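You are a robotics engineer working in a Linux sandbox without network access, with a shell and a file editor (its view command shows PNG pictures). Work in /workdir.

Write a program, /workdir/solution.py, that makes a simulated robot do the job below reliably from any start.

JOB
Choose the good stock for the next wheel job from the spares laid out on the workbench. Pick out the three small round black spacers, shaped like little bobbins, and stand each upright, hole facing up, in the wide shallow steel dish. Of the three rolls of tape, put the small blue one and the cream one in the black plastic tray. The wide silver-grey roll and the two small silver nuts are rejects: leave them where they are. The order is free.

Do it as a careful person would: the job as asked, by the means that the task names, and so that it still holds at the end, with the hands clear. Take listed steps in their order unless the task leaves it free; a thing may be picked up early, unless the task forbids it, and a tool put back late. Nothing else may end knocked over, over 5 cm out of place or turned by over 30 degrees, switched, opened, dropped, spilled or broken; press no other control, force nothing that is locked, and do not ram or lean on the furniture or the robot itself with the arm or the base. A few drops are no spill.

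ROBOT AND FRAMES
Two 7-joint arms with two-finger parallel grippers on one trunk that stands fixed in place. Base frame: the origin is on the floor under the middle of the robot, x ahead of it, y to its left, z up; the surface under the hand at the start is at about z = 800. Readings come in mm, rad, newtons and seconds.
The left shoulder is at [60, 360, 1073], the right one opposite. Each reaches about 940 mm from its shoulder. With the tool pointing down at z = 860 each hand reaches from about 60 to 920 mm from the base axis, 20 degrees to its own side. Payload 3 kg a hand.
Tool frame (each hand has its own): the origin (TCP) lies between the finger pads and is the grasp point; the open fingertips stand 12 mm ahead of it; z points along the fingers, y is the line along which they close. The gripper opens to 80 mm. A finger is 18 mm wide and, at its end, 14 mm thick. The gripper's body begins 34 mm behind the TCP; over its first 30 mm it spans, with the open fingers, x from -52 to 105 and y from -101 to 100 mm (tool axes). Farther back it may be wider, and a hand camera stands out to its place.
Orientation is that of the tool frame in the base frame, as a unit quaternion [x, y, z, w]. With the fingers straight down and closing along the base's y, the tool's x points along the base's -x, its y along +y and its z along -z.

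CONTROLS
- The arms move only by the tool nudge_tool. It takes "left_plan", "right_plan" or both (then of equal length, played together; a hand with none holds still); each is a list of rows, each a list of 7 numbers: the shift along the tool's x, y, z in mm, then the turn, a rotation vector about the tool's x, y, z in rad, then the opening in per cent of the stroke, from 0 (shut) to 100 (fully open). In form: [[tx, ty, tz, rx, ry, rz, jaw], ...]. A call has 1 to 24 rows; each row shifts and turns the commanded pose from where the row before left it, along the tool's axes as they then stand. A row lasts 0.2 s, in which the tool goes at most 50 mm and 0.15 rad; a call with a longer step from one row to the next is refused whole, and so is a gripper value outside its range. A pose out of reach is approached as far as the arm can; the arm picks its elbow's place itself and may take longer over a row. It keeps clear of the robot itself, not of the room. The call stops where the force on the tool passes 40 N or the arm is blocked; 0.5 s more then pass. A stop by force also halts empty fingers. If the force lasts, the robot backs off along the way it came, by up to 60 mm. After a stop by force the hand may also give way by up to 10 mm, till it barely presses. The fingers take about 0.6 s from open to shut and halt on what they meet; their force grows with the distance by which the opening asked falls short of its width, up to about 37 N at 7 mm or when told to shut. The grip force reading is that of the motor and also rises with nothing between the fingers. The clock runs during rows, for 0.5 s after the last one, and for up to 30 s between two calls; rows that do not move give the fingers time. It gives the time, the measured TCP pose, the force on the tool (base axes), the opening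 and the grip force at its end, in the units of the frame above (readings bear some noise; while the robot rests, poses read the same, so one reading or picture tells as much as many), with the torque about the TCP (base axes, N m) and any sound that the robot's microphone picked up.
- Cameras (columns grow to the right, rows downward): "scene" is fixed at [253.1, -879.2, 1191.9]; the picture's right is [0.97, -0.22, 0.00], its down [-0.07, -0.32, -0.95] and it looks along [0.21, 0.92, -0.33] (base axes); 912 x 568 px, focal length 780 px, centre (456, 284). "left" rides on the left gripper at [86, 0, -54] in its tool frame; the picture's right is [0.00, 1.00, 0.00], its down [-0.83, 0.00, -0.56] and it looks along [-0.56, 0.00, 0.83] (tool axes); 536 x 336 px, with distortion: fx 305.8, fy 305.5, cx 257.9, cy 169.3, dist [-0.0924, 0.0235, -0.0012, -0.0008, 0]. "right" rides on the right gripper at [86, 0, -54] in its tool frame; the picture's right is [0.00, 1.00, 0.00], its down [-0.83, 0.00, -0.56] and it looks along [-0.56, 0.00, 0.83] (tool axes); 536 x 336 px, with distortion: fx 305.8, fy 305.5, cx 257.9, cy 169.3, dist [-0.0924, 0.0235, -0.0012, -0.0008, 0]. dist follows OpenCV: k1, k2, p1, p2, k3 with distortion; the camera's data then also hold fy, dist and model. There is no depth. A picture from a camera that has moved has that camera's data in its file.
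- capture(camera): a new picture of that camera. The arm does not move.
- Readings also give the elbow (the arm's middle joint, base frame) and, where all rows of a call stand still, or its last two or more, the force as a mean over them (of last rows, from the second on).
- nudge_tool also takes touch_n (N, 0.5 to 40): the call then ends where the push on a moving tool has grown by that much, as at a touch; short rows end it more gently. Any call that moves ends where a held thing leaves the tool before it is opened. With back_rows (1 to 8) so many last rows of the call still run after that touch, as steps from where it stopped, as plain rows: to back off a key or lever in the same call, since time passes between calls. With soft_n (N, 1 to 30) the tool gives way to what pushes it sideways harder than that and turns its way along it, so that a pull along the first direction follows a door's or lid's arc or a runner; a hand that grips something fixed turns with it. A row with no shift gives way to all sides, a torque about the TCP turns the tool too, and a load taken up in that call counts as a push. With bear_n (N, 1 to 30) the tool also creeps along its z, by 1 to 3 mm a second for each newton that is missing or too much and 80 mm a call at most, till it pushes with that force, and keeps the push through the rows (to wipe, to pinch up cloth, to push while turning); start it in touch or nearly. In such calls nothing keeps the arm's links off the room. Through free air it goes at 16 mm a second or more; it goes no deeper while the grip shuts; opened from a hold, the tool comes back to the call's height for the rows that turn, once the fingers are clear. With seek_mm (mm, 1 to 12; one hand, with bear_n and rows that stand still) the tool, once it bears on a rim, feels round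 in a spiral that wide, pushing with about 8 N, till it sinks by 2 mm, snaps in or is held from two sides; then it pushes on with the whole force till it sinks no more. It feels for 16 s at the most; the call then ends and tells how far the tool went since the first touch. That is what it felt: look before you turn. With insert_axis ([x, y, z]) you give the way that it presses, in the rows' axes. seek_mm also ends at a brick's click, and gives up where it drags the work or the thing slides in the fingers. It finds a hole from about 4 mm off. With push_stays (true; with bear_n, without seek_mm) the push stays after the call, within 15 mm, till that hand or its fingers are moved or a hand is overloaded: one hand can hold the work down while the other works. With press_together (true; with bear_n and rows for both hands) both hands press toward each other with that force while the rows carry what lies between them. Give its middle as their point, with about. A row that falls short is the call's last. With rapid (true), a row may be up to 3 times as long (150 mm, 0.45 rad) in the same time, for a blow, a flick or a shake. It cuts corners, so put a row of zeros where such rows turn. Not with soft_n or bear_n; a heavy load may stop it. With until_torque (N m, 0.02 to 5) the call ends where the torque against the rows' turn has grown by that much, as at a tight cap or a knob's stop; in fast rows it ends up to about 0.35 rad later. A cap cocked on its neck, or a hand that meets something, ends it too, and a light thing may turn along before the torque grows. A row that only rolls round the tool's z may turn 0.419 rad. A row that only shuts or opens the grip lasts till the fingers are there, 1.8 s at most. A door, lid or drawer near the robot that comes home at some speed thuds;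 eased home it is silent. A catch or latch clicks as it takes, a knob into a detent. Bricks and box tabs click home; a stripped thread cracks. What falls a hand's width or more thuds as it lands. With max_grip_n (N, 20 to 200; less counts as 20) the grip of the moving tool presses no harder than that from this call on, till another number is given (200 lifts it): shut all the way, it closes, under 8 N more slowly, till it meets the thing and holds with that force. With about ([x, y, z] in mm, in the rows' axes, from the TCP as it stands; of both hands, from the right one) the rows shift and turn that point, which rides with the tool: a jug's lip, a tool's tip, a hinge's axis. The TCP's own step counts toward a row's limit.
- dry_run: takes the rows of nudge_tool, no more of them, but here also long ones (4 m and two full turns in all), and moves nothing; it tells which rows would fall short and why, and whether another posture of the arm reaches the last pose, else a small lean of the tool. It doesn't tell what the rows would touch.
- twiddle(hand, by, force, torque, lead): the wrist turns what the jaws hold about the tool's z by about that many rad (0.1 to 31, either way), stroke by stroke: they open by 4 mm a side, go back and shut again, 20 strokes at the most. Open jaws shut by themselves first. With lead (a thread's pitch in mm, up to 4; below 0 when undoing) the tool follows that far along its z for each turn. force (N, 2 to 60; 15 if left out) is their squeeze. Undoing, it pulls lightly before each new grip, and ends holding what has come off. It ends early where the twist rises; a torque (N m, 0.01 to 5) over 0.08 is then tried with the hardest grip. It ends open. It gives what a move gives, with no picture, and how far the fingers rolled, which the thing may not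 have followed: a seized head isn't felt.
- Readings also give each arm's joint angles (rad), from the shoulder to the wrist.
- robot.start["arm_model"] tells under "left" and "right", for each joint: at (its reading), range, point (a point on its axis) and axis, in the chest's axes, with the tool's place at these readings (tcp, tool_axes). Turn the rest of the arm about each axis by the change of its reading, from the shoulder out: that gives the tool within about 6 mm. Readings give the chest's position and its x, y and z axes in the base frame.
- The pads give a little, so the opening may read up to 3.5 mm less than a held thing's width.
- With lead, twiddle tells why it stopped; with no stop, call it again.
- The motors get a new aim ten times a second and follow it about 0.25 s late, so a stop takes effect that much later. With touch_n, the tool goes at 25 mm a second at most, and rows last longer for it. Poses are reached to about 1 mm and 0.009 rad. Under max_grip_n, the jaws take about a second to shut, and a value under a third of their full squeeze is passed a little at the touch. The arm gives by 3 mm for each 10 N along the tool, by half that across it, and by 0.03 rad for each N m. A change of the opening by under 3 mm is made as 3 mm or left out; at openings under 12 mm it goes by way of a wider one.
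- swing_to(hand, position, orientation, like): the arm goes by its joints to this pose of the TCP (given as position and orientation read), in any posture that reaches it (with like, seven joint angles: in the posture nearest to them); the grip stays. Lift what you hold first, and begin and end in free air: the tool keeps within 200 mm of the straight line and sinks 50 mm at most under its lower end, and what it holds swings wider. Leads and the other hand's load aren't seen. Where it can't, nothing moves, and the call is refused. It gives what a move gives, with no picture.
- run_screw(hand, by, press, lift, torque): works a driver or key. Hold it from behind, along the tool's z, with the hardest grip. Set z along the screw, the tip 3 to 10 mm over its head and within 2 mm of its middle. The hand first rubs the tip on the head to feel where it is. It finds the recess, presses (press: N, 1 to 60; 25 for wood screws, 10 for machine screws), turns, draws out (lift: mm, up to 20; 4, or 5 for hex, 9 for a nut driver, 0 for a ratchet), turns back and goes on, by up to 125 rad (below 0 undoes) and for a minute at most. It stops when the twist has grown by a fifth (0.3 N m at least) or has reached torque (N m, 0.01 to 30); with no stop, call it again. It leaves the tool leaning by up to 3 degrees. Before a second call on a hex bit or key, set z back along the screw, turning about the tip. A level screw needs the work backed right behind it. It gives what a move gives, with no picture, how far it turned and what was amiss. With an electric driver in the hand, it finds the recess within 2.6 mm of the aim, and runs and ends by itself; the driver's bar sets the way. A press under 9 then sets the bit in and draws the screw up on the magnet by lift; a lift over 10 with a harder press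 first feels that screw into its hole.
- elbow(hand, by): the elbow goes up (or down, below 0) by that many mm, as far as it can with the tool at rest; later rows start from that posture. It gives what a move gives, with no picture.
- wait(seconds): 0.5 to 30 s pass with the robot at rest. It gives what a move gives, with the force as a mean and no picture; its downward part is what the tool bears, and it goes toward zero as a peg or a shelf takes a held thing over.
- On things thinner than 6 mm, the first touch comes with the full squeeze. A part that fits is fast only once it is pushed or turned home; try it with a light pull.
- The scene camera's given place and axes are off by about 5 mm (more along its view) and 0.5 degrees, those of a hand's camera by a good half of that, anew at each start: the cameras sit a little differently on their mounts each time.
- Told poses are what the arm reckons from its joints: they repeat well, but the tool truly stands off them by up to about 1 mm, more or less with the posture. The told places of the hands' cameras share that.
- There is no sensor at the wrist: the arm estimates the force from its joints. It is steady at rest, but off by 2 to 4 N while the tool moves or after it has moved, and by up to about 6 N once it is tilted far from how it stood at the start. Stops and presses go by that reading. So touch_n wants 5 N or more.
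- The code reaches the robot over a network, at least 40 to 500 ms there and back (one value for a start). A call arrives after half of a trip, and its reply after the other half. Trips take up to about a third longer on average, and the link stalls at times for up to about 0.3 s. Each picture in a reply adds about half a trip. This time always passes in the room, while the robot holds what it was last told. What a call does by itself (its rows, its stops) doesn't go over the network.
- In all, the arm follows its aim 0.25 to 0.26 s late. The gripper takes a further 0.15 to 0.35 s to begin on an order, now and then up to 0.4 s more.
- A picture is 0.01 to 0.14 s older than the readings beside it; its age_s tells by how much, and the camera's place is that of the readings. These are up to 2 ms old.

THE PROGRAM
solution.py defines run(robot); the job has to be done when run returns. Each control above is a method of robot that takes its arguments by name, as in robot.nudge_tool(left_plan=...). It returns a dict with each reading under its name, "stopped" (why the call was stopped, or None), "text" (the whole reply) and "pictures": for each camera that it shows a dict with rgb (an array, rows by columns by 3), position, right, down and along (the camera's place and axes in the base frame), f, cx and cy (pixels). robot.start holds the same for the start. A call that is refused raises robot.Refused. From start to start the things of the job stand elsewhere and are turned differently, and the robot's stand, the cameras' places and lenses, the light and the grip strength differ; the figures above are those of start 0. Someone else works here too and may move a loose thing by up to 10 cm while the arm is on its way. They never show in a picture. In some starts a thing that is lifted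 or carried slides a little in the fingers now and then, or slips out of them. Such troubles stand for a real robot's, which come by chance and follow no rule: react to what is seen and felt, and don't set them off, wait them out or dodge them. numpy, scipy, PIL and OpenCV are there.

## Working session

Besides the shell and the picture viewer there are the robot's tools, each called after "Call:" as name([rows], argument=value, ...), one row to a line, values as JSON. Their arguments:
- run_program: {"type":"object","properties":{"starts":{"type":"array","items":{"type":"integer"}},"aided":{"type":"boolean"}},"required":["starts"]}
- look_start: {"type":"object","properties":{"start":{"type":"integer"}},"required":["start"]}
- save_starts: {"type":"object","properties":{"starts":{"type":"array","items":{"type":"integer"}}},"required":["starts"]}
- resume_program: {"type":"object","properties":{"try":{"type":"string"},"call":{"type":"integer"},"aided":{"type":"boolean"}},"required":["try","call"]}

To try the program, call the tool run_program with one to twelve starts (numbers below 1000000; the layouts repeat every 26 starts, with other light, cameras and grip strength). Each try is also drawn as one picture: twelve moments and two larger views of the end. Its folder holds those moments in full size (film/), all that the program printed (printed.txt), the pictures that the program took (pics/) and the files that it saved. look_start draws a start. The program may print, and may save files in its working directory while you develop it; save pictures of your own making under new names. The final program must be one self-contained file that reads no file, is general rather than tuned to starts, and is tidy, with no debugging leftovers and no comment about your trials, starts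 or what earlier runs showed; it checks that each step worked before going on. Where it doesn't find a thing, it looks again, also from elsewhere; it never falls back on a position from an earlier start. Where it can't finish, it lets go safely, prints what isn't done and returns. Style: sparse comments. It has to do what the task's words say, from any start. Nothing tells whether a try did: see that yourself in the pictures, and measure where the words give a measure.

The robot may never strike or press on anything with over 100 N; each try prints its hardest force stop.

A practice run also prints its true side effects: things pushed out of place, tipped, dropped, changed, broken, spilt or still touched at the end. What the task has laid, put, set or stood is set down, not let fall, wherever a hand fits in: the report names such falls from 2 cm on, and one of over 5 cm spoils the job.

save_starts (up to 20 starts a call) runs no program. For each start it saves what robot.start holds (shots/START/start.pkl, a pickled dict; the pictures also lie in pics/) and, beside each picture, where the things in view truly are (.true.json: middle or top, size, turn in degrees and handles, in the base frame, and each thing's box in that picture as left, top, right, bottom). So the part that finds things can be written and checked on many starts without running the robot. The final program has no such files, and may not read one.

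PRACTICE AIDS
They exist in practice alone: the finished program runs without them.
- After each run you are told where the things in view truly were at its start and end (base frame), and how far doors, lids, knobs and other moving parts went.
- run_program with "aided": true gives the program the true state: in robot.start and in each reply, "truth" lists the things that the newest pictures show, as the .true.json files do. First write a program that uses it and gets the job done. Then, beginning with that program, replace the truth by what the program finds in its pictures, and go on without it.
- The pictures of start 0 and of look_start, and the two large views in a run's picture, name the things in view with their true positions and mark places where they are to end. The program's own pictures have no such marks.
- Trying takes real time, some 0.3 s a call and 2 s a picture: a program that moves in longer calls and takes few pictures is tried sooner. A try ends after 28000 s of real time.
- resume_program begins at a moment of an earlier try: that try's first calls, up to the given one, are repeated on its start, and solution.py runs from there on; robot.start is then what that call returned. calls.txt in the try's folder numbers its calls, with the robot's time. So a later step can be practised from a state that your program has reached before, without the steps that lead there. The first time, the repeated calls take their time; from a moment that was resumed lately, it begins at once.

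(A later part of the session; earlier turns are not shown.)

```bash
cd /workdir; wc -l dev/p*.py; cat dev/p1_head.py; cat dev/p2_vision.py
```

```text
   79 dev/p1_head.py
  262 dev/p2_vision.py
  234 dev/p3_plan.py
  114 dev/p4_arms.py
  281 dev/p5_job.py
   51 dev/p9_dev.py
 1021 total
"""Stands three hub spacers in the steel dish and lays the blue and cream tape in the black tray."""
from dataclasses import dataclass, replace

import cv2
import numpy as np
from scipy import ndimage
from scipy.spatial.transform import Rotation

BENCH = 800.0
DISH_FLOOR, DISH_FLOOR_R = BENCH + 14, 60.0
TRAY_FLOOR, TRAY_FLOOR_HALF, TRAY_HALF = BENCH + 4, np.array([102.0, 142.0]), np.array([129.0, 169.0])
RADIUS = dict(spacer=8.0, nut=7.5, blue=31.0, cream=56.0, grey=57.5, dish=75.0, clutter=15.0)
HEIGHT = dict(spacer=10.0, nut=6.5, blue=19.0, cream=25.0, grey=48.0, dish=42.0, tray=40.0, clutter=125.0)
CREAM_BORE = 38.0
# The circular edges by which each round thing is known: (height over its foot, radius).
EDGES = dict(blue=[(19, 19.5), (19, 31)], cream=[(25, 38.5), (25, 56)], grey=[(48, 38.5), (48, 57.5)],
             dish=[(41, 74), (13, 62.5)])


@dataclass(eq=False)
class Thing:
    kind: str
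    xy: np.ndarray
    foot: float = BENCH
    yaw: float = 0.0
    score: float = 0.0
    lying: bool = False

    @property
    def top(self):
        return self.foot + (2 * RADIUS[self.kind] if self.lying else HEIGHT[self.kind])

    def local(self, xy):
        return (np.asarray(xy)[..., :2] - self.xy) @ turn2(self.yaw)

    def outside(self, xy, floor=False):
        """Signed distance from the outline, or from the edge of a container's flat floor."""
        if self.kind == "tray":
            d = np.abs(self.local(xy)) - (TRAY_FLOOR_HALF if floor else TRAY_HALF)
            return np.linalg.norm(np.maximum(d, 0), axis=-1) + np.minimum(d.max(-1), 0)
        return np.linalg.norm(np.asarray(xy)[..., :2] - self.xy, axis=-1) - (DISH_FLOOR_R if floor else RADIUS[self.kind])


def turn2(a):
    return np.array([[np.cos(a), -np.sin(a)], [np.sin(a), np.cos(a)]])


def circle(r, n=24):
    a = np.arange(n) * 2 * np.pi / n
    return r * np.column_stack([np.cos(a), np.sin(a)])


def at_height(xy, z):
    xy = np.asarray(xy, float)
    return np.concatenate([xy, np.full(xy.shape[:-1] + (1,), z)], -1)


def box(xs, ys, zs):
    return np.array([[x, y, z] for x in xs for y in ys for z in zs], float)


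def hull_points(thing):
    if thing.lying:
        r, h = RADIUS["spacer"], HEIGHT["spacer"]
        rim = circle(r)
        ends = [np.column_stack([np.full(len(rim), s * h / 2), rim[:, 0]]) @ turn2(thing.yaw).T for s in (-1, 1)]
        return np.vstack([np.column_stack([thing.xy + e, thing.foot + r + rim[:, 1]]) for e in ends])
    if thing.kind == "tray":
        rim = thing.xy + box((-1, 1), (-1, 1), (0,))[:, :2] * TRAY_HALF @ turn2(thing.yaw).T
    else:
        rim = thing.xy + circle(RADIUS[thing.kind])
    return np.vstack([at_height(rim, thing.foot), at_height(rim, thing.foot + HEIGHT[thing.kind])])


def finger_hulls(opening):
    w = opening / 2
    return [np.vstack([box((-10, 10), (s * w, s * (w + 14)), (12, -7)), box((-11, 11), (s * w, s * (w + 26)), (-22, -34))])
            for s in (-1, 1)]


# ---------------------------------------------------------------- seeing

class View:
    """A picture, its camera, and the part of it that the fingers and their load leave free."""

    def __init__(self, picture, blockers=()):
        self.cam = picture
        self.origin = np.asarray(picture["position"], float)
        self.axes = np.column_stack([picture[k] for k in ("right", "down", "along")])
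        self.log = np.log(picture["rgb"].astype(np.float32) + 6)
        self.grey = self.log.mean(2)
        mask = np.zeros(self.grey.shape, np.uint8)
        for points in blockers:
            cv2.fillConvexPoly(mask, cv2.convexHull(self.project(points).astype(np.int32)), 1)
        self.free = 1 - cv2.dilate(mask, np.ones((25, 25), np.uint8))

    def project(self, points):
        c = (points - self.origin) @ self.axes
        depth = np.maximum(c[..., 2], 5)
        x, y = np.clip(c[..., 0] / depth, -3, 3), np.clip(c[..., 1] / depth, -3, 3)
        k1, k2, p1, p2, k3 = self.cam.get("dist", np.zeros(5))
        r2 = np.minimum(x * x + y * y, 2)
        s = 1 + r2 * (k1 + r2 * (k2 + r2 * k3))
        x, y = x * s + 2 * p1 * x * y + p2 * (r2 + 2 * x * x), y * s + p1 * (r2 + 2 * y * y) + 2 * p2 * x * y
        return np.stack([self.cam["f"] * x + self.cam["cx"],
                         self.cam.get("fy", self.cam["f"]) * y + self.cam["cy"]], -1).astype(np.float32)

    def pixels(self, uv, image):
        """The image at a 2-D array of pixel places, and 1 where these are in free view."""
        uv = np.ascontiguousarray(uv, np.float32)
        return (cv2.remap(image, uv, None, cv2.INTER_LINEAR, borderMode=cv2.BORDER_REPLICATE),
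                cv2.remap(self.free, uv, None, cv2.INTER_NEAREST).astype(np.float32))

    def plan(self, grid, z, image):
        """The image as seen from above, taking all of it to lie at height z."""
        return self.pixels(self.project(at_height(grid.xy, z)), image)


class Grid:
    def __init__(self, low, high, step):
        self.low, self.step = np.asarray(low, float), step
        self.xy = np.stack(np.meshgrid(*[np.arange(a, b, step) for a, b in zip(low, high)], indexing="ij"), -1)

    @classmethod
    def around(cls, xy, half, step):
        return cls(xy - half, xy + half, step)

    def offsets(self, reach):
        n = int(reach / self.step) + 2
        return np.stack(np.meshgrid(*[np.arange(-n, n + 1) * self.step] * 2, indexing="ij"), -1)

    def band(self, inner, outer):
        r = np.linalg.norm(self.offsets(outer), axis=-1)
        return ((r >= inner) & (r <= outer)).astype(np.float32)

    def peak(self, score):
        i = np.array(np.unravel_index(np.argmax(score), score.shape))
        p = np.pad(score, 1, mode="edge")[i[0]:i[0] + 3, i[1]:i[1] + 3]
        shift = [np.clip((c - a) / max(2 * (2 * b - a - c), 1e-6), -0.5, 0.5) for a, b, c in (p[:, 1], p[1])]
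        return self.low + (i + shift) * self.step, float(p[1, 1])


def correlate(image, kernel):
    return cv2.filter2D(image.astype(np.float32), -1, kernel.astype(np.float32), borderType=cv2.BORDER_CONSTANT)


def edge_field(view, grid, z):
    """Edge directions as unit vectors of the doubled angle, fading out where the edge is weak."""
    log, free = view.plan(grid, z, view.log)
    free = cv2.erode(free, np.ones((5, 5), np.uint8))
    channels = np.dstack([log.mean(2), 1.5 * (log[..., 1] - log[..., 2]), log[..., 0] - log[..., 1]])
    channels = cv2.GaussianBlur(channels, (0, 0), max(0.7, 1.2 / grid.step))
    gx, gy = cv2.Sobel(channels, -1, 0, 1), cv2.Sobel(channels, -1, 1, 0)
    energy = (gx * gx + gy * gy).sum(2)
    noise = 8 * np.median(energy[free > 0]) if free.any() else 1
    weight = free / (energy + noise + 1e-6)
    return (gx * gx - gy * gy).sum(2) * weight, (2 * gx * gy).sum(2) * weight, free


def ring_score(views, grid, kind, foot):
    """How well the thing's circular edges, centred at each cell, fit the edges seen."""
    total, seen = 0, 0
    for view in views:
        fields = {z: edge_field(view, grid, foot + z) for z in {z for z, _ in EDGES[kind]}}
        for z, radius in EDGES[kind]:
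            o = grid.offsets(radius + 6)
            ring = np.exp(-0.5 * ((np.linalg.norm(o, axis=-1) - radius) / max(1.2, 0.8 * grid.step)) ** 2)
            ring /= ring.sum() * len(EDGES[kind])
            angle = 2 * np.arctan2(o[..., 1], o[..., 0])
            c, s, free = fields[z]
            total = total + correlate(c, ring * np.cos(angle)) + correlate(s, ring * np.sin(angle))
            seen = seen + correlate(free, ring)
    return total / np.maximum(seen, 0.6 if len(views) == 1 else 1.2)


def tint(views, thing, inner, outer):
    """Median yellowness (negative: blueness) of a ring at the height of the thing's top."""
    points = at_height(np.stack([thing.xy + circle(r, 48) for r in np.linspace(inner, outer, 3)]),
                       thing.foot + HEIGHT[thing.kind])
    values = []
    for view in views:
        yellow = view.log[..., :2].mean(2) - view.log[..., 2]
        value, free = view.pixels(view.project(points), yellow)
        values.extend(value[free > 0])
    return float(np.median(values)) if values else 0.0


def find_round(views, grid, kind, foot=BENCH, others=()):
    # From close by, a small error in the camera's height changes how large a ring looks.
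    score = np.max([ring_score(views, grid, kind, foot + dz) for dz in ((-3.5, 0, 3.5) if len(views) == 1 else (0,))], 0)
    for other in others:
        score[other.outside(grid.xy) < 0] = 0
    for _ in range(5):
        xy, value = grid.peak(score)
        thing = Thing(kind, xy, foot, score=value)
        if value < 0.42:
            break
        if kind != "blue" or tint(views, thing, 23, 28) < -0.2:
            return thing
        score[np.linalg.norm(grid.xy - xy, axis=-1) < 20] = 0
    return None


def uncovered(view, grid, z, free, things):
    """Takes from the free cells those that one of the things covers in this view."""
    for thing in things:
        outline = hull_points(thing)
        fall = (view.origin[2] - z) / (view.origin[2] - outline[:, 2:])
        cells = (view.origin[:2] + (outline[:, :2] - view.origin[:2]) * fall - grid.low) / grid.step
        cv2.fillConvexPoly(free, cv2.convexHull(np.round(cells[:, ::-1]).astype(np.int32)), 0)
    return free


def blackness(views, grid, z, things=()):
    """From 1 where all views show black at that height to -1 where none does."""
    dark, seen = 0, 0
    for view in views:
        value, free = view.plan(grid, z, view.log.max(2))
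        free = uncovered(view, grid, z, free, things)
        limit = np.clip(np.percentile(view.grey[view.free > 0], 85) - 1.25, np.log(26), np.log(48))
        dark, seen = dark + free * np.clip(0.5 + (limit - value) / 0.4, 0, 1), seen + free
    return (2 * dark - seen) / np.maximum(seen, 1)


def find_clutter(views, things):
    """Posts that stand for tall dark things, such as the wheel's tyre."""
    grid = Grid((300, -800), (1150, 600), 5)
    black = ndimage.binary_opening(blackness(views, grid, BENCH + 100, things) > 0, np.ones((4, 4)))
    return [Thing("clutter", xy) for xy in grid.xy[::4, ::4][black[::4, ::4]]]


def find_tray(views):
    """The best place for the tray's outline: black just inside it and not black just outside."""
    grid = Grid((150, -850), (1300, 850), 5)
    dark = blackness(views, grid, BENCH + HEIGHT["tray"])
    offsets = grid.offsets(np.linalg.norm(TRAY_HALF) + 20)

    def fit(yaw):
        d = Thing("tray", np.zeros(2), yaw=yaw).outside(offsets)
        inner, outer = np.clip(-d / 4, 0, 1) * (d > -28), np.clip(d / 4, 0, 1) * (d < 20)
        xy, value = grid.peak(correlate(dark, (inner / inner.sum() - outer / outer.sum()) / 2))
        return Thing("tray", xy, yaw=yaw, score=value)

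    best = max(map(fit, np.radians(np.arange(0, 180, 5))), key=lambda t: t.score)
    best = max(map(fit, best.yaw + np.radians(np.arange(-3, 3.1))), key=lambda t: t.score)
    return best if best.score > 0.3 else None


def find_large(views):
    """The rolls and containers in the survey views."""
    grid = Grid((150, -850), (1150, 750), 2.5)
    rolls = sorted(filter(None, (find_round(views, grid, kind) for kind in ("cream", "grey"))), key=lambda t: -t.score)
    if len(rolls) == 2 and rolls[0].outside(rolls[1].xy) < 20:
        rolls[1] = find_round(views, grid, rolls[1].kind, others=rolls[:1])
    things = [t for t in rolls if t]
    things += filter(None, [find_round(views, grid, "dish", others=things), find_round(views, grid, "blue")])
    tray = find_tray(views)
    if tray:
        for thing in things:
            if tray.outside(thing.xy, floor=True) < 12 - RADIUS[thing.kind]:
                thing.foot = TRAY_FLOOR
        things.append(tray)
    return things


def spot_maps(view, grid, z, things, core):
    """For each cell: how much darker than its surroundings it is, and how much like a small object."""
    grey, free = view.plan(grid, z, view.grey)
    free[[0, -1]], free[:, [0, -1]] = 0, 0
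    free = uncovered(view, grid, z, cv2.erode(free, grid.band(0, 10).astype(np.uint8)), things)
    smooth = cv2.GaussianBlur(grey, (0, 0), 1.2 / grid.step)
    around = np.stack([np.roll(smooth, tuple(np.round(o / grid.step).astype(int)), (0, 1)) for o in circle(15, 12)])
    dark = np.partition(around, 3, axis=0)[3] - np.log(correlate(np.exp(grey), core / core.sum()) + 1e-3)
    lump = np.sqrt(np.maximum(cv2.cornerMinEigenVal(smooth, 2 * int(7 / grid.step) + 1), 0)) * 4 / grid.step
    return np.clip(dark, 0, 1.1), np.clip(lump, 0, 1), free


def peaks(grid, score, least, most):
    score = ndimage.gaussian_filter(score, 2 / grid.step)
    for _ in range(most):
        xy, value = grid.peak(score)
        if value < least:
            return
        yield xy, value
        score[np.linalg.norm(grid.xy - xy, axis=-1) < 14] = 0


def find_small(views, things):
    """Black spots (likely spacers) and other small lumps that stay put on the bench from view to view."""
    grid = Grid((150, -850), (1050, 750), 2)
    darks, lumps, seen = 0, 0, 0
    slack = grid.band(0, 4.5).astype(np.uint8)
    for view in views:
        dark, lump, free = spot_maps(view, grid, BENCH + 5, things, grid.band(0, 6))
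        darks, lumps, seen = darks + cv2.dilate(dark * free, slack) * free, lumps + lump * free, seen + free
    seen = np.maximum(seen, 1.5)
    spacers = [Thing("spacer", xy, score=v) for xy, v in peaks(grid, darks / seen, 0.6, 10)]
    for thing in things + spacers:
        lumps[thing.outside(grid.xy) < 14] = 0
    return spacers, [Thing("nut", xy, score=v) for xy, v in peaks(grid, lumps / seen, 0.3, 60)]


def fit_outline(view, thing):
    """The thing shifted to where its silhouette best parts dark from light."""
    hull = cv2.convexHull(view.project(hull_points(thing)))[:, 0]
    loop = np.vstack([hull, hull[:1]])
    run = np.r_[0, np.cumsum(np.linalg.norm(np.diff(loop, axis=0), axis=1))]
    at = np.linspace(0, run[-1], 48, endpoint=False)
    outline = np.column_stack([np.interp(at, run, loop[:, i]) for i in (0, 1)])
    normal = (np.roll(outline, -1, 0) - np.roll(outline, 1, 0)) @ turn2(np.pi / 2)
    normal *= np.sign((normal * (outline - outline.mean(0))).sum()) / np.linalg.norm(normal, axis=1, keepdims=True)
    grid = Grid.around(thing.xy, 6, 0.4)
    middle = thing.foot + 6
    shifts = (view.project(at_height(grid.xy, middle)) - view.project(at_height(thing.xy, middle))).reshape(-1, 1, 2)
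    step = 0
    for pixels in (1.0, 2.5):
        (outer, free), (inner, _) = (view.pixels(outline + shifts + s * pixels * normal, view.grey) for s in (1, -1))
        step = step + (np.tanh((outer - inner) / 0.6) * free).mean(1) / 2
    xy, value = grid.peak(step.reshape(grid.xy.shape[:2]))
    return Thing(thing.kind, xy, thing.foot, thing.yaw, value, thing.lying)


def fit_spacer(view, xy, foot):
    standing = fit_outline(view, Thing("spacer", xy, foot))
    lying = max((fit_outline(view, Thing("spacer", xy, foot, yaw, lying=True))
                 for yaw in np.arange(0, np.pi, np.pi / 18)), key=lambda t: t.score)
    return lying if lying.score > 1.08 * standing.score else standing


def find_spacers(view, around, reach, foot):
    """The spacers, standing or lying, in a close view from above; the steel floor of the dish is dark itself."""
    grid = Grid.around(around, reach + 25, 1)
    dark, _, free = spot_maps(view, grid, foot + 6, [], grid.band(4, 7))
    least_dark, least_fit = (0.85, 0.6) if foot == BENCH else (0.12, 0.4)
    fits = [fit_spacer(view, xy, foot) for xy, _ in peaks(grid, dark * free, least_dark, 10)
            if np.linalg.norm(xy - around) < reach]
    found = []
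    for spacer in sorted(fits, key=lambda s: -s.score):
        if spacer.score > least_fit and all(s.outside(spacer.xy) > 2 for s in found):
            found.append(spacer)
    return found
```

```bash
cd /workdir; cat dev/p3_plan.py; cat dev/p4_arms.py
```

```text
# ---------------------------------------------------------------- planning
# A pose is (x, y, z, yaw, tilt): the tool's x heads along yaw, the fingers close along a level line,
# and a positive tilt swings them toward the camera's side.

SHOULDER = dict(left=np.array([60.0, 360.0, 1073.0]), right=np.array([60.0, -360.0, 1073.0]))
ARM_LENGTH, WRIST_BACK, WRIST_ASIDE = 719.0, 207.0, 88.0
TWISTS = dict(right=np.radians(np.arange(-90, 191, 10)), left=-np.radians(np.arange(-90, 191, 10)))
TILTS = np.radians([0, 8, 15, 20, 25, 30, 35])
# A lying spacer is taken leaning back and set down leaning forward, with the wrist out to the side where it stays high.
RIGHTING_PICK_TILTS, RIGHTING_TILT = np.radians([-20, -10, 0]), np.radians(47)
RIGHTING_TWISTS = np.radians([-90, -75, -60, 60, 75, 90])
STROKE = 80.0
HELD_OPENINGS = dict(spacer=(12, 18), blue=(57, 65), cream=(14, 22))
OPEN_TO_PICK = dict(spacer=32.0, blue=80.0, cream=46.0)
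OPEN_TO_LEAVE = dict(spacer=23.0, blue=72.0, cream=30.0)
BODY = np.vstack([box((-15, 0, 15), np.linspace(-101, 101, 21), (-34,)), box((-22, 22), np.linspace(-101, 101, 11), (-42,)),
                  box((-32, 32), np.linspace(-101, 101, 5), (-100,)), box((-52, -40), (-17, 0, 17), (-44.5,)),
                  box((76, 96), (-15, 15), (-46,)), box((109,), (-15, 15), (-66,))])


def frame(yaw, tilt):
    yaw, tilt = np.broadcast_arrays(yaw, tilt)
    c, s, ct, st = np.cos(yaw), np.sin(yaw), np.cos(tilt), np.sin(tilt)
    return np.stack([np.stack([c * ct, s * ct, st], -1), np.stack([s, -c, 0 * s], -1),
                     np.stack([c * st, s * st, -ct], -1)], -1)


def plain_yaw(hand, xy):
    """The yaw at which the wrist is untwisted, with the camera on the shoulder's side."""
    d = np.asarray(xy)[..., :2] - SHOULDER[hand][:2]
    return np.arctan2(d[..., 1], d[..., 0]) + np.pi


def spare_reach(hand, pose):
    axis = frame(pose[..., 3], pose[..., 4])[..., 2]
    wrist = pose[..., :3] - WRIST_BACK * axis - SHOULDER[hand]
    along = (wrist * axis).sum(-1)
    across = np.linalg.norm(wrist - along[..., None] * axis, axis=-1)
    return ARM_LENGTH - np.hypot(along, across - WRIST_ASIDE)


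def hand_points(opening):
    w = opening / 2
    fingers = [np.vstack([box((-9, 0, 9), (s * w, s * (w + 7), s * (w + 14)), (12,)),
                          box((-10, 0, 10), (s * w, s * (w + 15)), (3, -5)),
                          box((-11, 0, 11), (s * w, s * (w + 26)), (-22,))]) for s in (-1, 1)]
    return np.vstack(fingers + [BODY])


def clearance(points, thing):
    """How far points stay from a thing; height counts threefold, as it is better known."""
    above = points[..., 2] - thing.top
    aside = thing.outside(points)
    if thing.kind in ("dish", "tray"):
        flare = np.clip(11 + 0.4 * above, 0, 11)
        aside = np.maximum(aside, flare - thing.outside(points, floor=True))
    return np.maximum(aside, 3 * above).min(-1)


def pose_cost(hand, poses, opening, things):
    """For poses of one height and tilt: infinite out of reach or in collision, and growing as either comes near."""
    reach = spare_reach(hand, poses)
    cost = np.where(reach > 6, (np.maximum(35 - reach, 0) / 13) ** 2, np.inf)
    _, _, z, _, tilt = poses[0, 0]
    points = hand_points(opening)
    offsets = points @ frame(0, tilt).T
    for thing in things:
        low = z + offsets[:, 2] < thing.top + 4
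        if not low.any():
            continue
        near = np.isfinite(cost) & (thing.outside(poses) < np.linalg.norm(offsets[low, :2], axis=1).max() + 12)
        gap = clearance(poses[near][:, None, :3] + points[low] @ frame(poses[near][:, 3], tilt).transpose(0, 2, 1), thing)
        unsure = thing.kind in ("nut", "clutter")
        cost[near] += np.where((gap > 2) | unsure, (np.clip(12 - gap, 0, 14) / 4) ** 2, np.inf)
    return cost


@dataclass
class Grip:
    hand: str
    kind: str
    tilt: float
    side: int = 0
    rise: float = 0.0
    rights: bool = False

    @property
    def height(self):
        """Of the grasp point over the thing's foot; a tilted hand takes the rolls higher up."""
        tips = dict(spacer=1.8, blue=3.5 + 5 * self.tilt, cream=5 + 8 * self.tilt)[self.kind] + self.rise
        return tips + 12 * np.cos(self.tilt) + 9 * abs(np.sin(self.tilt))

    def aside(self, yaw):
        """From the grasp point to the thing's middle: the cream roll is wider than the jaws and is held by its wall."""
        offset = [8 * np.tan(self.tilt) * self.rights, self.side * (RADIUS["cream"] + CREAM_BORE) / 2]
        return frame(yaw, 0)[..., :2, :2] @ offset

    def options(self, site, opening, things, twists):
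        """The poses [spot, twist] that hold the thing on each spot, and their costs."""
        spots = site.spots[:, None]
        yaw = plain_yaw(self.hand, spots) + twists
        poses = np.concatenate([at_height(spots - self.aside(yaw), site.foot + self.height),
                                at_height(yaw[..., None], self.tilt)], -1)
        return poses, pose_cost(self.hand, poses, opening, things) + site.costs[:, None] + 0.15 * np.abs(twists)

    @property
    def cost(self):
        return 8 * (self.tilt - RIGHTING_PICK_TILTS[0] if self.rights else self.tilt ** 2) + self.rise


def grips(kind):
    return [Grip(hand, kind, tilt, side, rise) for hand in SHOULDER for tilt in TILTS
            for side in ((1, -1) if kind == "cream" else (0,)) for rise in ((0, 1.5) if kind == "spacer" else (0,))]


def righting_grips():
    return [Grip(hand, "spacer", tilt, rights=True) for hand in SHOULDER for tilt in RIGHTING_PICK_TILTS]


@dataclass
class Site:
    """Spots where a thing may stand, each with a cost."""
    spots: np.ndarray
    costs: np.ndarray
    foot: float
    holder: Thing = None


@dataclass
class Plan:
    cost: float
    grip: Grip
    pick: np.ndarray
    place: np.ndarray
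    site: Site


def plan_transfers(thing, site, others, choices):
    """Ways to take the thing to the site with one hand, best first."""
    start, plans = Site(thing.xy[None], np.zeros(1), thing.foot), []
    for grip in choices if len(site.spots) else ():
        taking, leaving, end_grip = TWISTS[grip.hand], TWISTS[grip.hand], grip
        if grip.rights:
            along = (thing.yaw - plain_yaw(grip.hand, thing.xy)) % np.pi + np.pi * np.arange(-2, 2)
            taking = along[(along >= taking.min()) & (along <= taking.max())]
            leaving, end_grip = RIGHTING_TWISTS, replace(grip, tilt=RIGHTING_TILT)
        (picks,), (pick_cost,) = grip.options(start, OPEN_TO_PICK[thing.kind], others, taking)
        if not np.isfinite(pick_cost).any():
            continue
        places, place_cost = end_grip.options(site, OPEN_TO_LEAVE[thing.kind], others, leaving)
        total = pick_cost[:, None] + place_cost.min(0) + 0.3 * np.abs(taking[:, None] - leaving) + grip.cost
        i, j = np.unravel_index(total.argmin(), total.shape)
        plans.append(Plan(total[i, j], grip, picks[i], places[place_cost[:, j].argmin(), j], site))
    return sorted((p for p in plans if np.isfinite(p.cost)), key=lambda p: p.cost)


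def free_spots(kind, holder, things):
    """Spots on a container's floor with room for the thing; cramped ones cost more."""
    step, wall, apart = (4, 14, 10) if holder.kind == "dish" else (8, 5, 4)
    cells = Grid(-TRAY_HALF // step * step, TRAY_HALF, step).xy.reshape(-1, 2)
    spots = holder.xy + cells @ turn2(holder.yaw).T
    room = -holder.outside(spots, floor=True) - RADIUS[kind] - wall
    for thing in things:
        if thing.foot > BENCH:
            room = np.minimum(room, thing.outside(spots) - RADIUS[kind] - apart)
    costs = (np.maximum(12 - room, 0) / 7) ** 2 * (holder.kind == "tray")
    return Site(spots[room > 0], costs[room > 0], DISH_FLOOR if holder.kind == "dish" else TRAY_FLOOR, holder)


def dish_site(dish, things):
    """Three slots in a triangle, drawn in toward the shoulder as the dish lies farther off."""
    site = free_spots("spacer", dish, things)
    away = min((dish.xy - s[:2] for s in SHOULDER.values()), key=np.linalg.norm)
    far = np.clip((np.linalg.norm(away) - 790) / 70, 0, 1)
    slots = (1 - far) * np.array([[-26, 0], [12, 23], [12, -23]]) + far * np.array([[-35, 0], [-10, 20], [-10, -20]])
    slots = dish.xy + slots @ turn2(np.arctan2(away[1], away[0])).T
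    site.costs = (np.linalg.norm(site.spots[:, None] - slots, axis=-1).min(1) / 3) ** 1.5
    return site


def tray_site(kind, tray, things, later=None):
    """Spots in the tray, each charged with the best that it leaves for the later roll."""
    site = free_spots(kind, tray, things)
    rest = later and free_spots(later, tray, things)
    if rest and len(rest.spots):
        base = np.min([g.options(rest, OPEN_TO_LEAVE[later], [tray], TWISTS[g.hand])[1].min(1) + g.cost
                       for g in grips(later)], 0)
        gap = np.linalg.norm(site.spots[:, None] - rest.spots, axis=-1) - RADIUS[kind] - RADIUS[later]
        crowding = np.where(gap > 8, (np.maximum(20 - gap, 0) / 7) ** 2, np.inf)
        site.costs = site.costs + np.minimum((base + crowding).min(1), 40)
    return site


def depth_within(landmarks, spots):
    """The bench is known to be there between the things that were found on it."""
    outline = cv2.convexHull(np.float32(landmarks))
    depths = [cv2.pointPolygonTest(outline, (float(x), float(y)), True) for x, y in spots.reshape(-1, 2)]
    return np.reshape(depths, spots.shape[:-1])


def bench_site(thing, others, landmarks):
    """Free spots of the bench, best where both hands reach."""
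    spots = Grid((350, -300), (760, 301), 25).xy.reshape(-1, 2)
    room = np.min([t.outside(spots) for t in others], 0, initial=100) - RADIUS[thing.kind]
    farthest = np.max([np.linalg.norm(spots - s[:2], axis=1) for s in SHOULDER.values()], 0)
    ok = (depth_within(landmarks, spots) > 20) & (room > 12)
    costs = (np.maximum(50 - room, 0) / 15) ** 2 + (np.maximum(farthest - 700, 0) / 30) ** 2
    costs += np.linalg.norm(spots - thing.xy, axis=1) / 300
    return Site(spots[ok], costs[ok], BENCH)


def detour(grip, start, goal, others, landmarks):
    """The bend in the way that keeps the load most over bare bench."""
    span = goal - start
    along, across = np.r_[span[:2], 0, 0, 0], np.r_[-span[1], span[0], 0, 0, 0]
    bends = np.array([a * along + b * across for a in (0, -0.2, 0.2) for b in np.linspace(-0.4, 0.4, 21)])
    u = np.linspace(0, 1, 31)[:, None, None]
    poses = start + u * span + 4 * u * (1 - u) * bends
    load = poses[..., :2] + grip.aside(poses[..., 3])
    risk = 1 + np.clip(-depth_within(landmarks, load) / 4 - 2, 0, None) + np.clip(8 - spare_reach(grip.hand, poses), 0, None) * 10
    for thing in others:
        gap = thing.outside(poses) - 110 if thing.kind == "clutter" else thing.outside(load) - RADIUS[grip.kind]
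        risk = risk + dict(nut=1, spacer=2, tray=10).get(thing.kind, 5) * np.clip(1 - gap / 25, 0, 1)
    return bends[(np.linalg.norm(np.diff(load, axis=0), axis=-1) * risk[1:]).sum(0).argmin()]


def look_pose(hand, xy, z, yaw):
    """A pose at that height, heading about so, whose camera looks steeply down on xy, clear of the fingers."""
    yaws, tilts = (a.ravel() for a in np.meshgrid(plain_yaw(hand, xy) + TWISTS[hand], TILTS))
    camera = frame(yaws, tilts) @ [86, 0, -54]
    ahead = (np.tan(0.42 - tilts) * (z + camera[:, 2] - BENCH))[:, None] * frame(yaws, 0)[:, :2, 0]
    poses = np.column_stack([at_height(xy - camera[:, :2] + ahead, z), yaws, tilts])
    return poses[(np.abs(yaws - yaw) + np.abs(tilts - 0.27) + np.maximum(15 - spare_reach(hand, poses), 0)).argmin()]

# ---------------------------------------------------------------- moving

TRAVEL = BENCH + 90
CARRY = BENCH + 53
PARK = dict(left=(310.0, 500.0, BENCH + 380), right=(310.0, -500.0, BENCH + 380))


class Trouble(Exception):
    """A step did not work out; the things have to be looked at again."""


def raised(pose, z):
    return np.r_[pose[:2], z, pose[3:]]


class Arms:
    def __init__(self, robot):
        self.robot, self.state = robot, robot.start
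        self.jaw = {hand: self.opening(hand) for hand in SHOULDER}

    def opening(self, hand):
        return float(np.clip(self.state[hand + "_opening"], 0, STROKE))

    def placement(self, hand):
        return np.array(self.state[hand + "_position"], float), Rotation.from_quat(self.state[hand + "_orientation"]).as_matrix()

    def pose(self, hand):
        p, axes = self.placement(hand)
        yaw = np.arctan2(axes[0, 1], -axes[1, 1])
        tilt = np.arctan2(axes[:2, 2] @ [np.cos(yaw), np.sin(yaw)], -axes[2, 2])
        middle = plain_yaw(hand, p) + TWISTS[hand].mean()
        return np.r_[p, middle + (yaw - middle + np.pi) % (2 * np.pi) - np.pi, tilt]

    def rows(self, hand, poses):
        p, axes = self.placement(hand)
        rows = []
        for pose in poses:
            new = frame(pose[3], pose[4])
            turn = Rotation.from_matrix(axes.T @ new).as_rotvec()
            rows.append([float(v) for v in (*axes.T @ (pose[:3] - p), *turn, 100 * self.jaw[hand] / STROKE)])
            p, axes = pose[:3], new
        return rows

    def send(self, paths, **options):
        plans = {hand + "_plan": self.rows(hand, poses) for hand, poses in paths.items()}
        try:
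            self.state = self.robot.nudge_tool(**plans, **options)
        except self.robot.Refused as refusal:
            raise Trouble(f"a move was refused: {refusal}")
        return self.state["stopped"]

    def move(self, targets, pace=1.0, bend=np.zeros(5)):
        """Takes each hand to its pose, easing in and out; halfway it stands off the straight line by the bend."""
        starts = {hand: self.pose(hand) for hand in targets}
        spans = {hand: targets[hand] - starts[hand] for hand in targets}
        length = max(max((np.linalg.norm(d[:3]) + 2 * np.linalg.norm(bend)) / 46, np.linalg.norm(d[3:]) / 0.135)
                     for d in spans.values())
        count = int(1.5 * length / pace) + 2
        legs = -(-count // 23)
        count = -(-count // legs)
        t = np.minimum(np.arange(1, count + 2) / count, 1)[:, None]
        for leg in range(legs):
            u = (leg + t * t * (3 - 2 * t)) / legs
            stopped = self.send({hand: starts[hand] + u * spans[hand] + 4 * u * (1 - u) * bend for hand in targets})
            if stopped:
                raise Trouble(stopped)
        for hand, target in targets.items():
            miss = np.abs(self.pose(hand) - target)
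            if miss[:3].max() > 8 or miss[3:].max() > 0.06:
                raise Trouble(f"the {hand} hand fell short")

    def go(self, hand, pose, **options):
        self.move({hand: pose}, **options)

    def reachable(self, hand, waypoints):
        poses = [self.pose(hand)]
        for pose in waypoints:
            poses.extend(np.linspace(poses[-1], pose, 2 + int(abs(pose[3] - poses[-1][3]) / 1.2))[1:])
        return "fall short" not in self.robot.dry_run(**{hand + "_plan": self.rows(hand, poses[1:])})["text"]

    def rise(self, hand, z=TRAVEL):
        if self.pose(hand)[2] < z - 3:
            self.go(hand, raised(self.pose(hand), z))

    def park(self, hand):
        pose = np.r_[PARK[hand], plain_yaw(hand, PARK[hand]), 0]
        if np.abs(self.pose(hand) - pose)[:3].max() > 10:
            self.rise(hand, BENCH + 200)
            self.go(hand, pose)

    def lower(self, hand, pose, step, force):
        """Goes down to the pose, or until it touches something; tells whether it touched."""
        for _ in range(5):
            start = self.pose(hand)
            count = int(np.clip(np.ceil(np.linalg.norm(pose[:3] - start[:3]) / step), 1, 24))
            stopped = self.send({hand: np.linspace(start, pose, count + 1)[1:]}, touch_n=force)
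            if not stopped:
                return False
            if "force" not in stopped:
                raise Trouble(stopped)
            if start[2] - self.pose(hand)[2] < 1.5:
                break
        return True

    def set_jaw(self, hand, opening):
        self.jaw[hand] = opening
        self.state = self.robot.nudge_tool(**{hand + "_plan": [[0, 0, 0, 0, 0, 0, 100 * opening / STROKE]]})

    def look(self, hand, load=None):
        p, axes = self.placement(hand)
        blockers = [p + points @ axes.T for points in finger_hulls(self.opening(hand))]
        picture = self.robot.capture(camera=hand)["pictures"][hand]
        return View(picture, blockers + ([hull_points(load)] if load else []))
```

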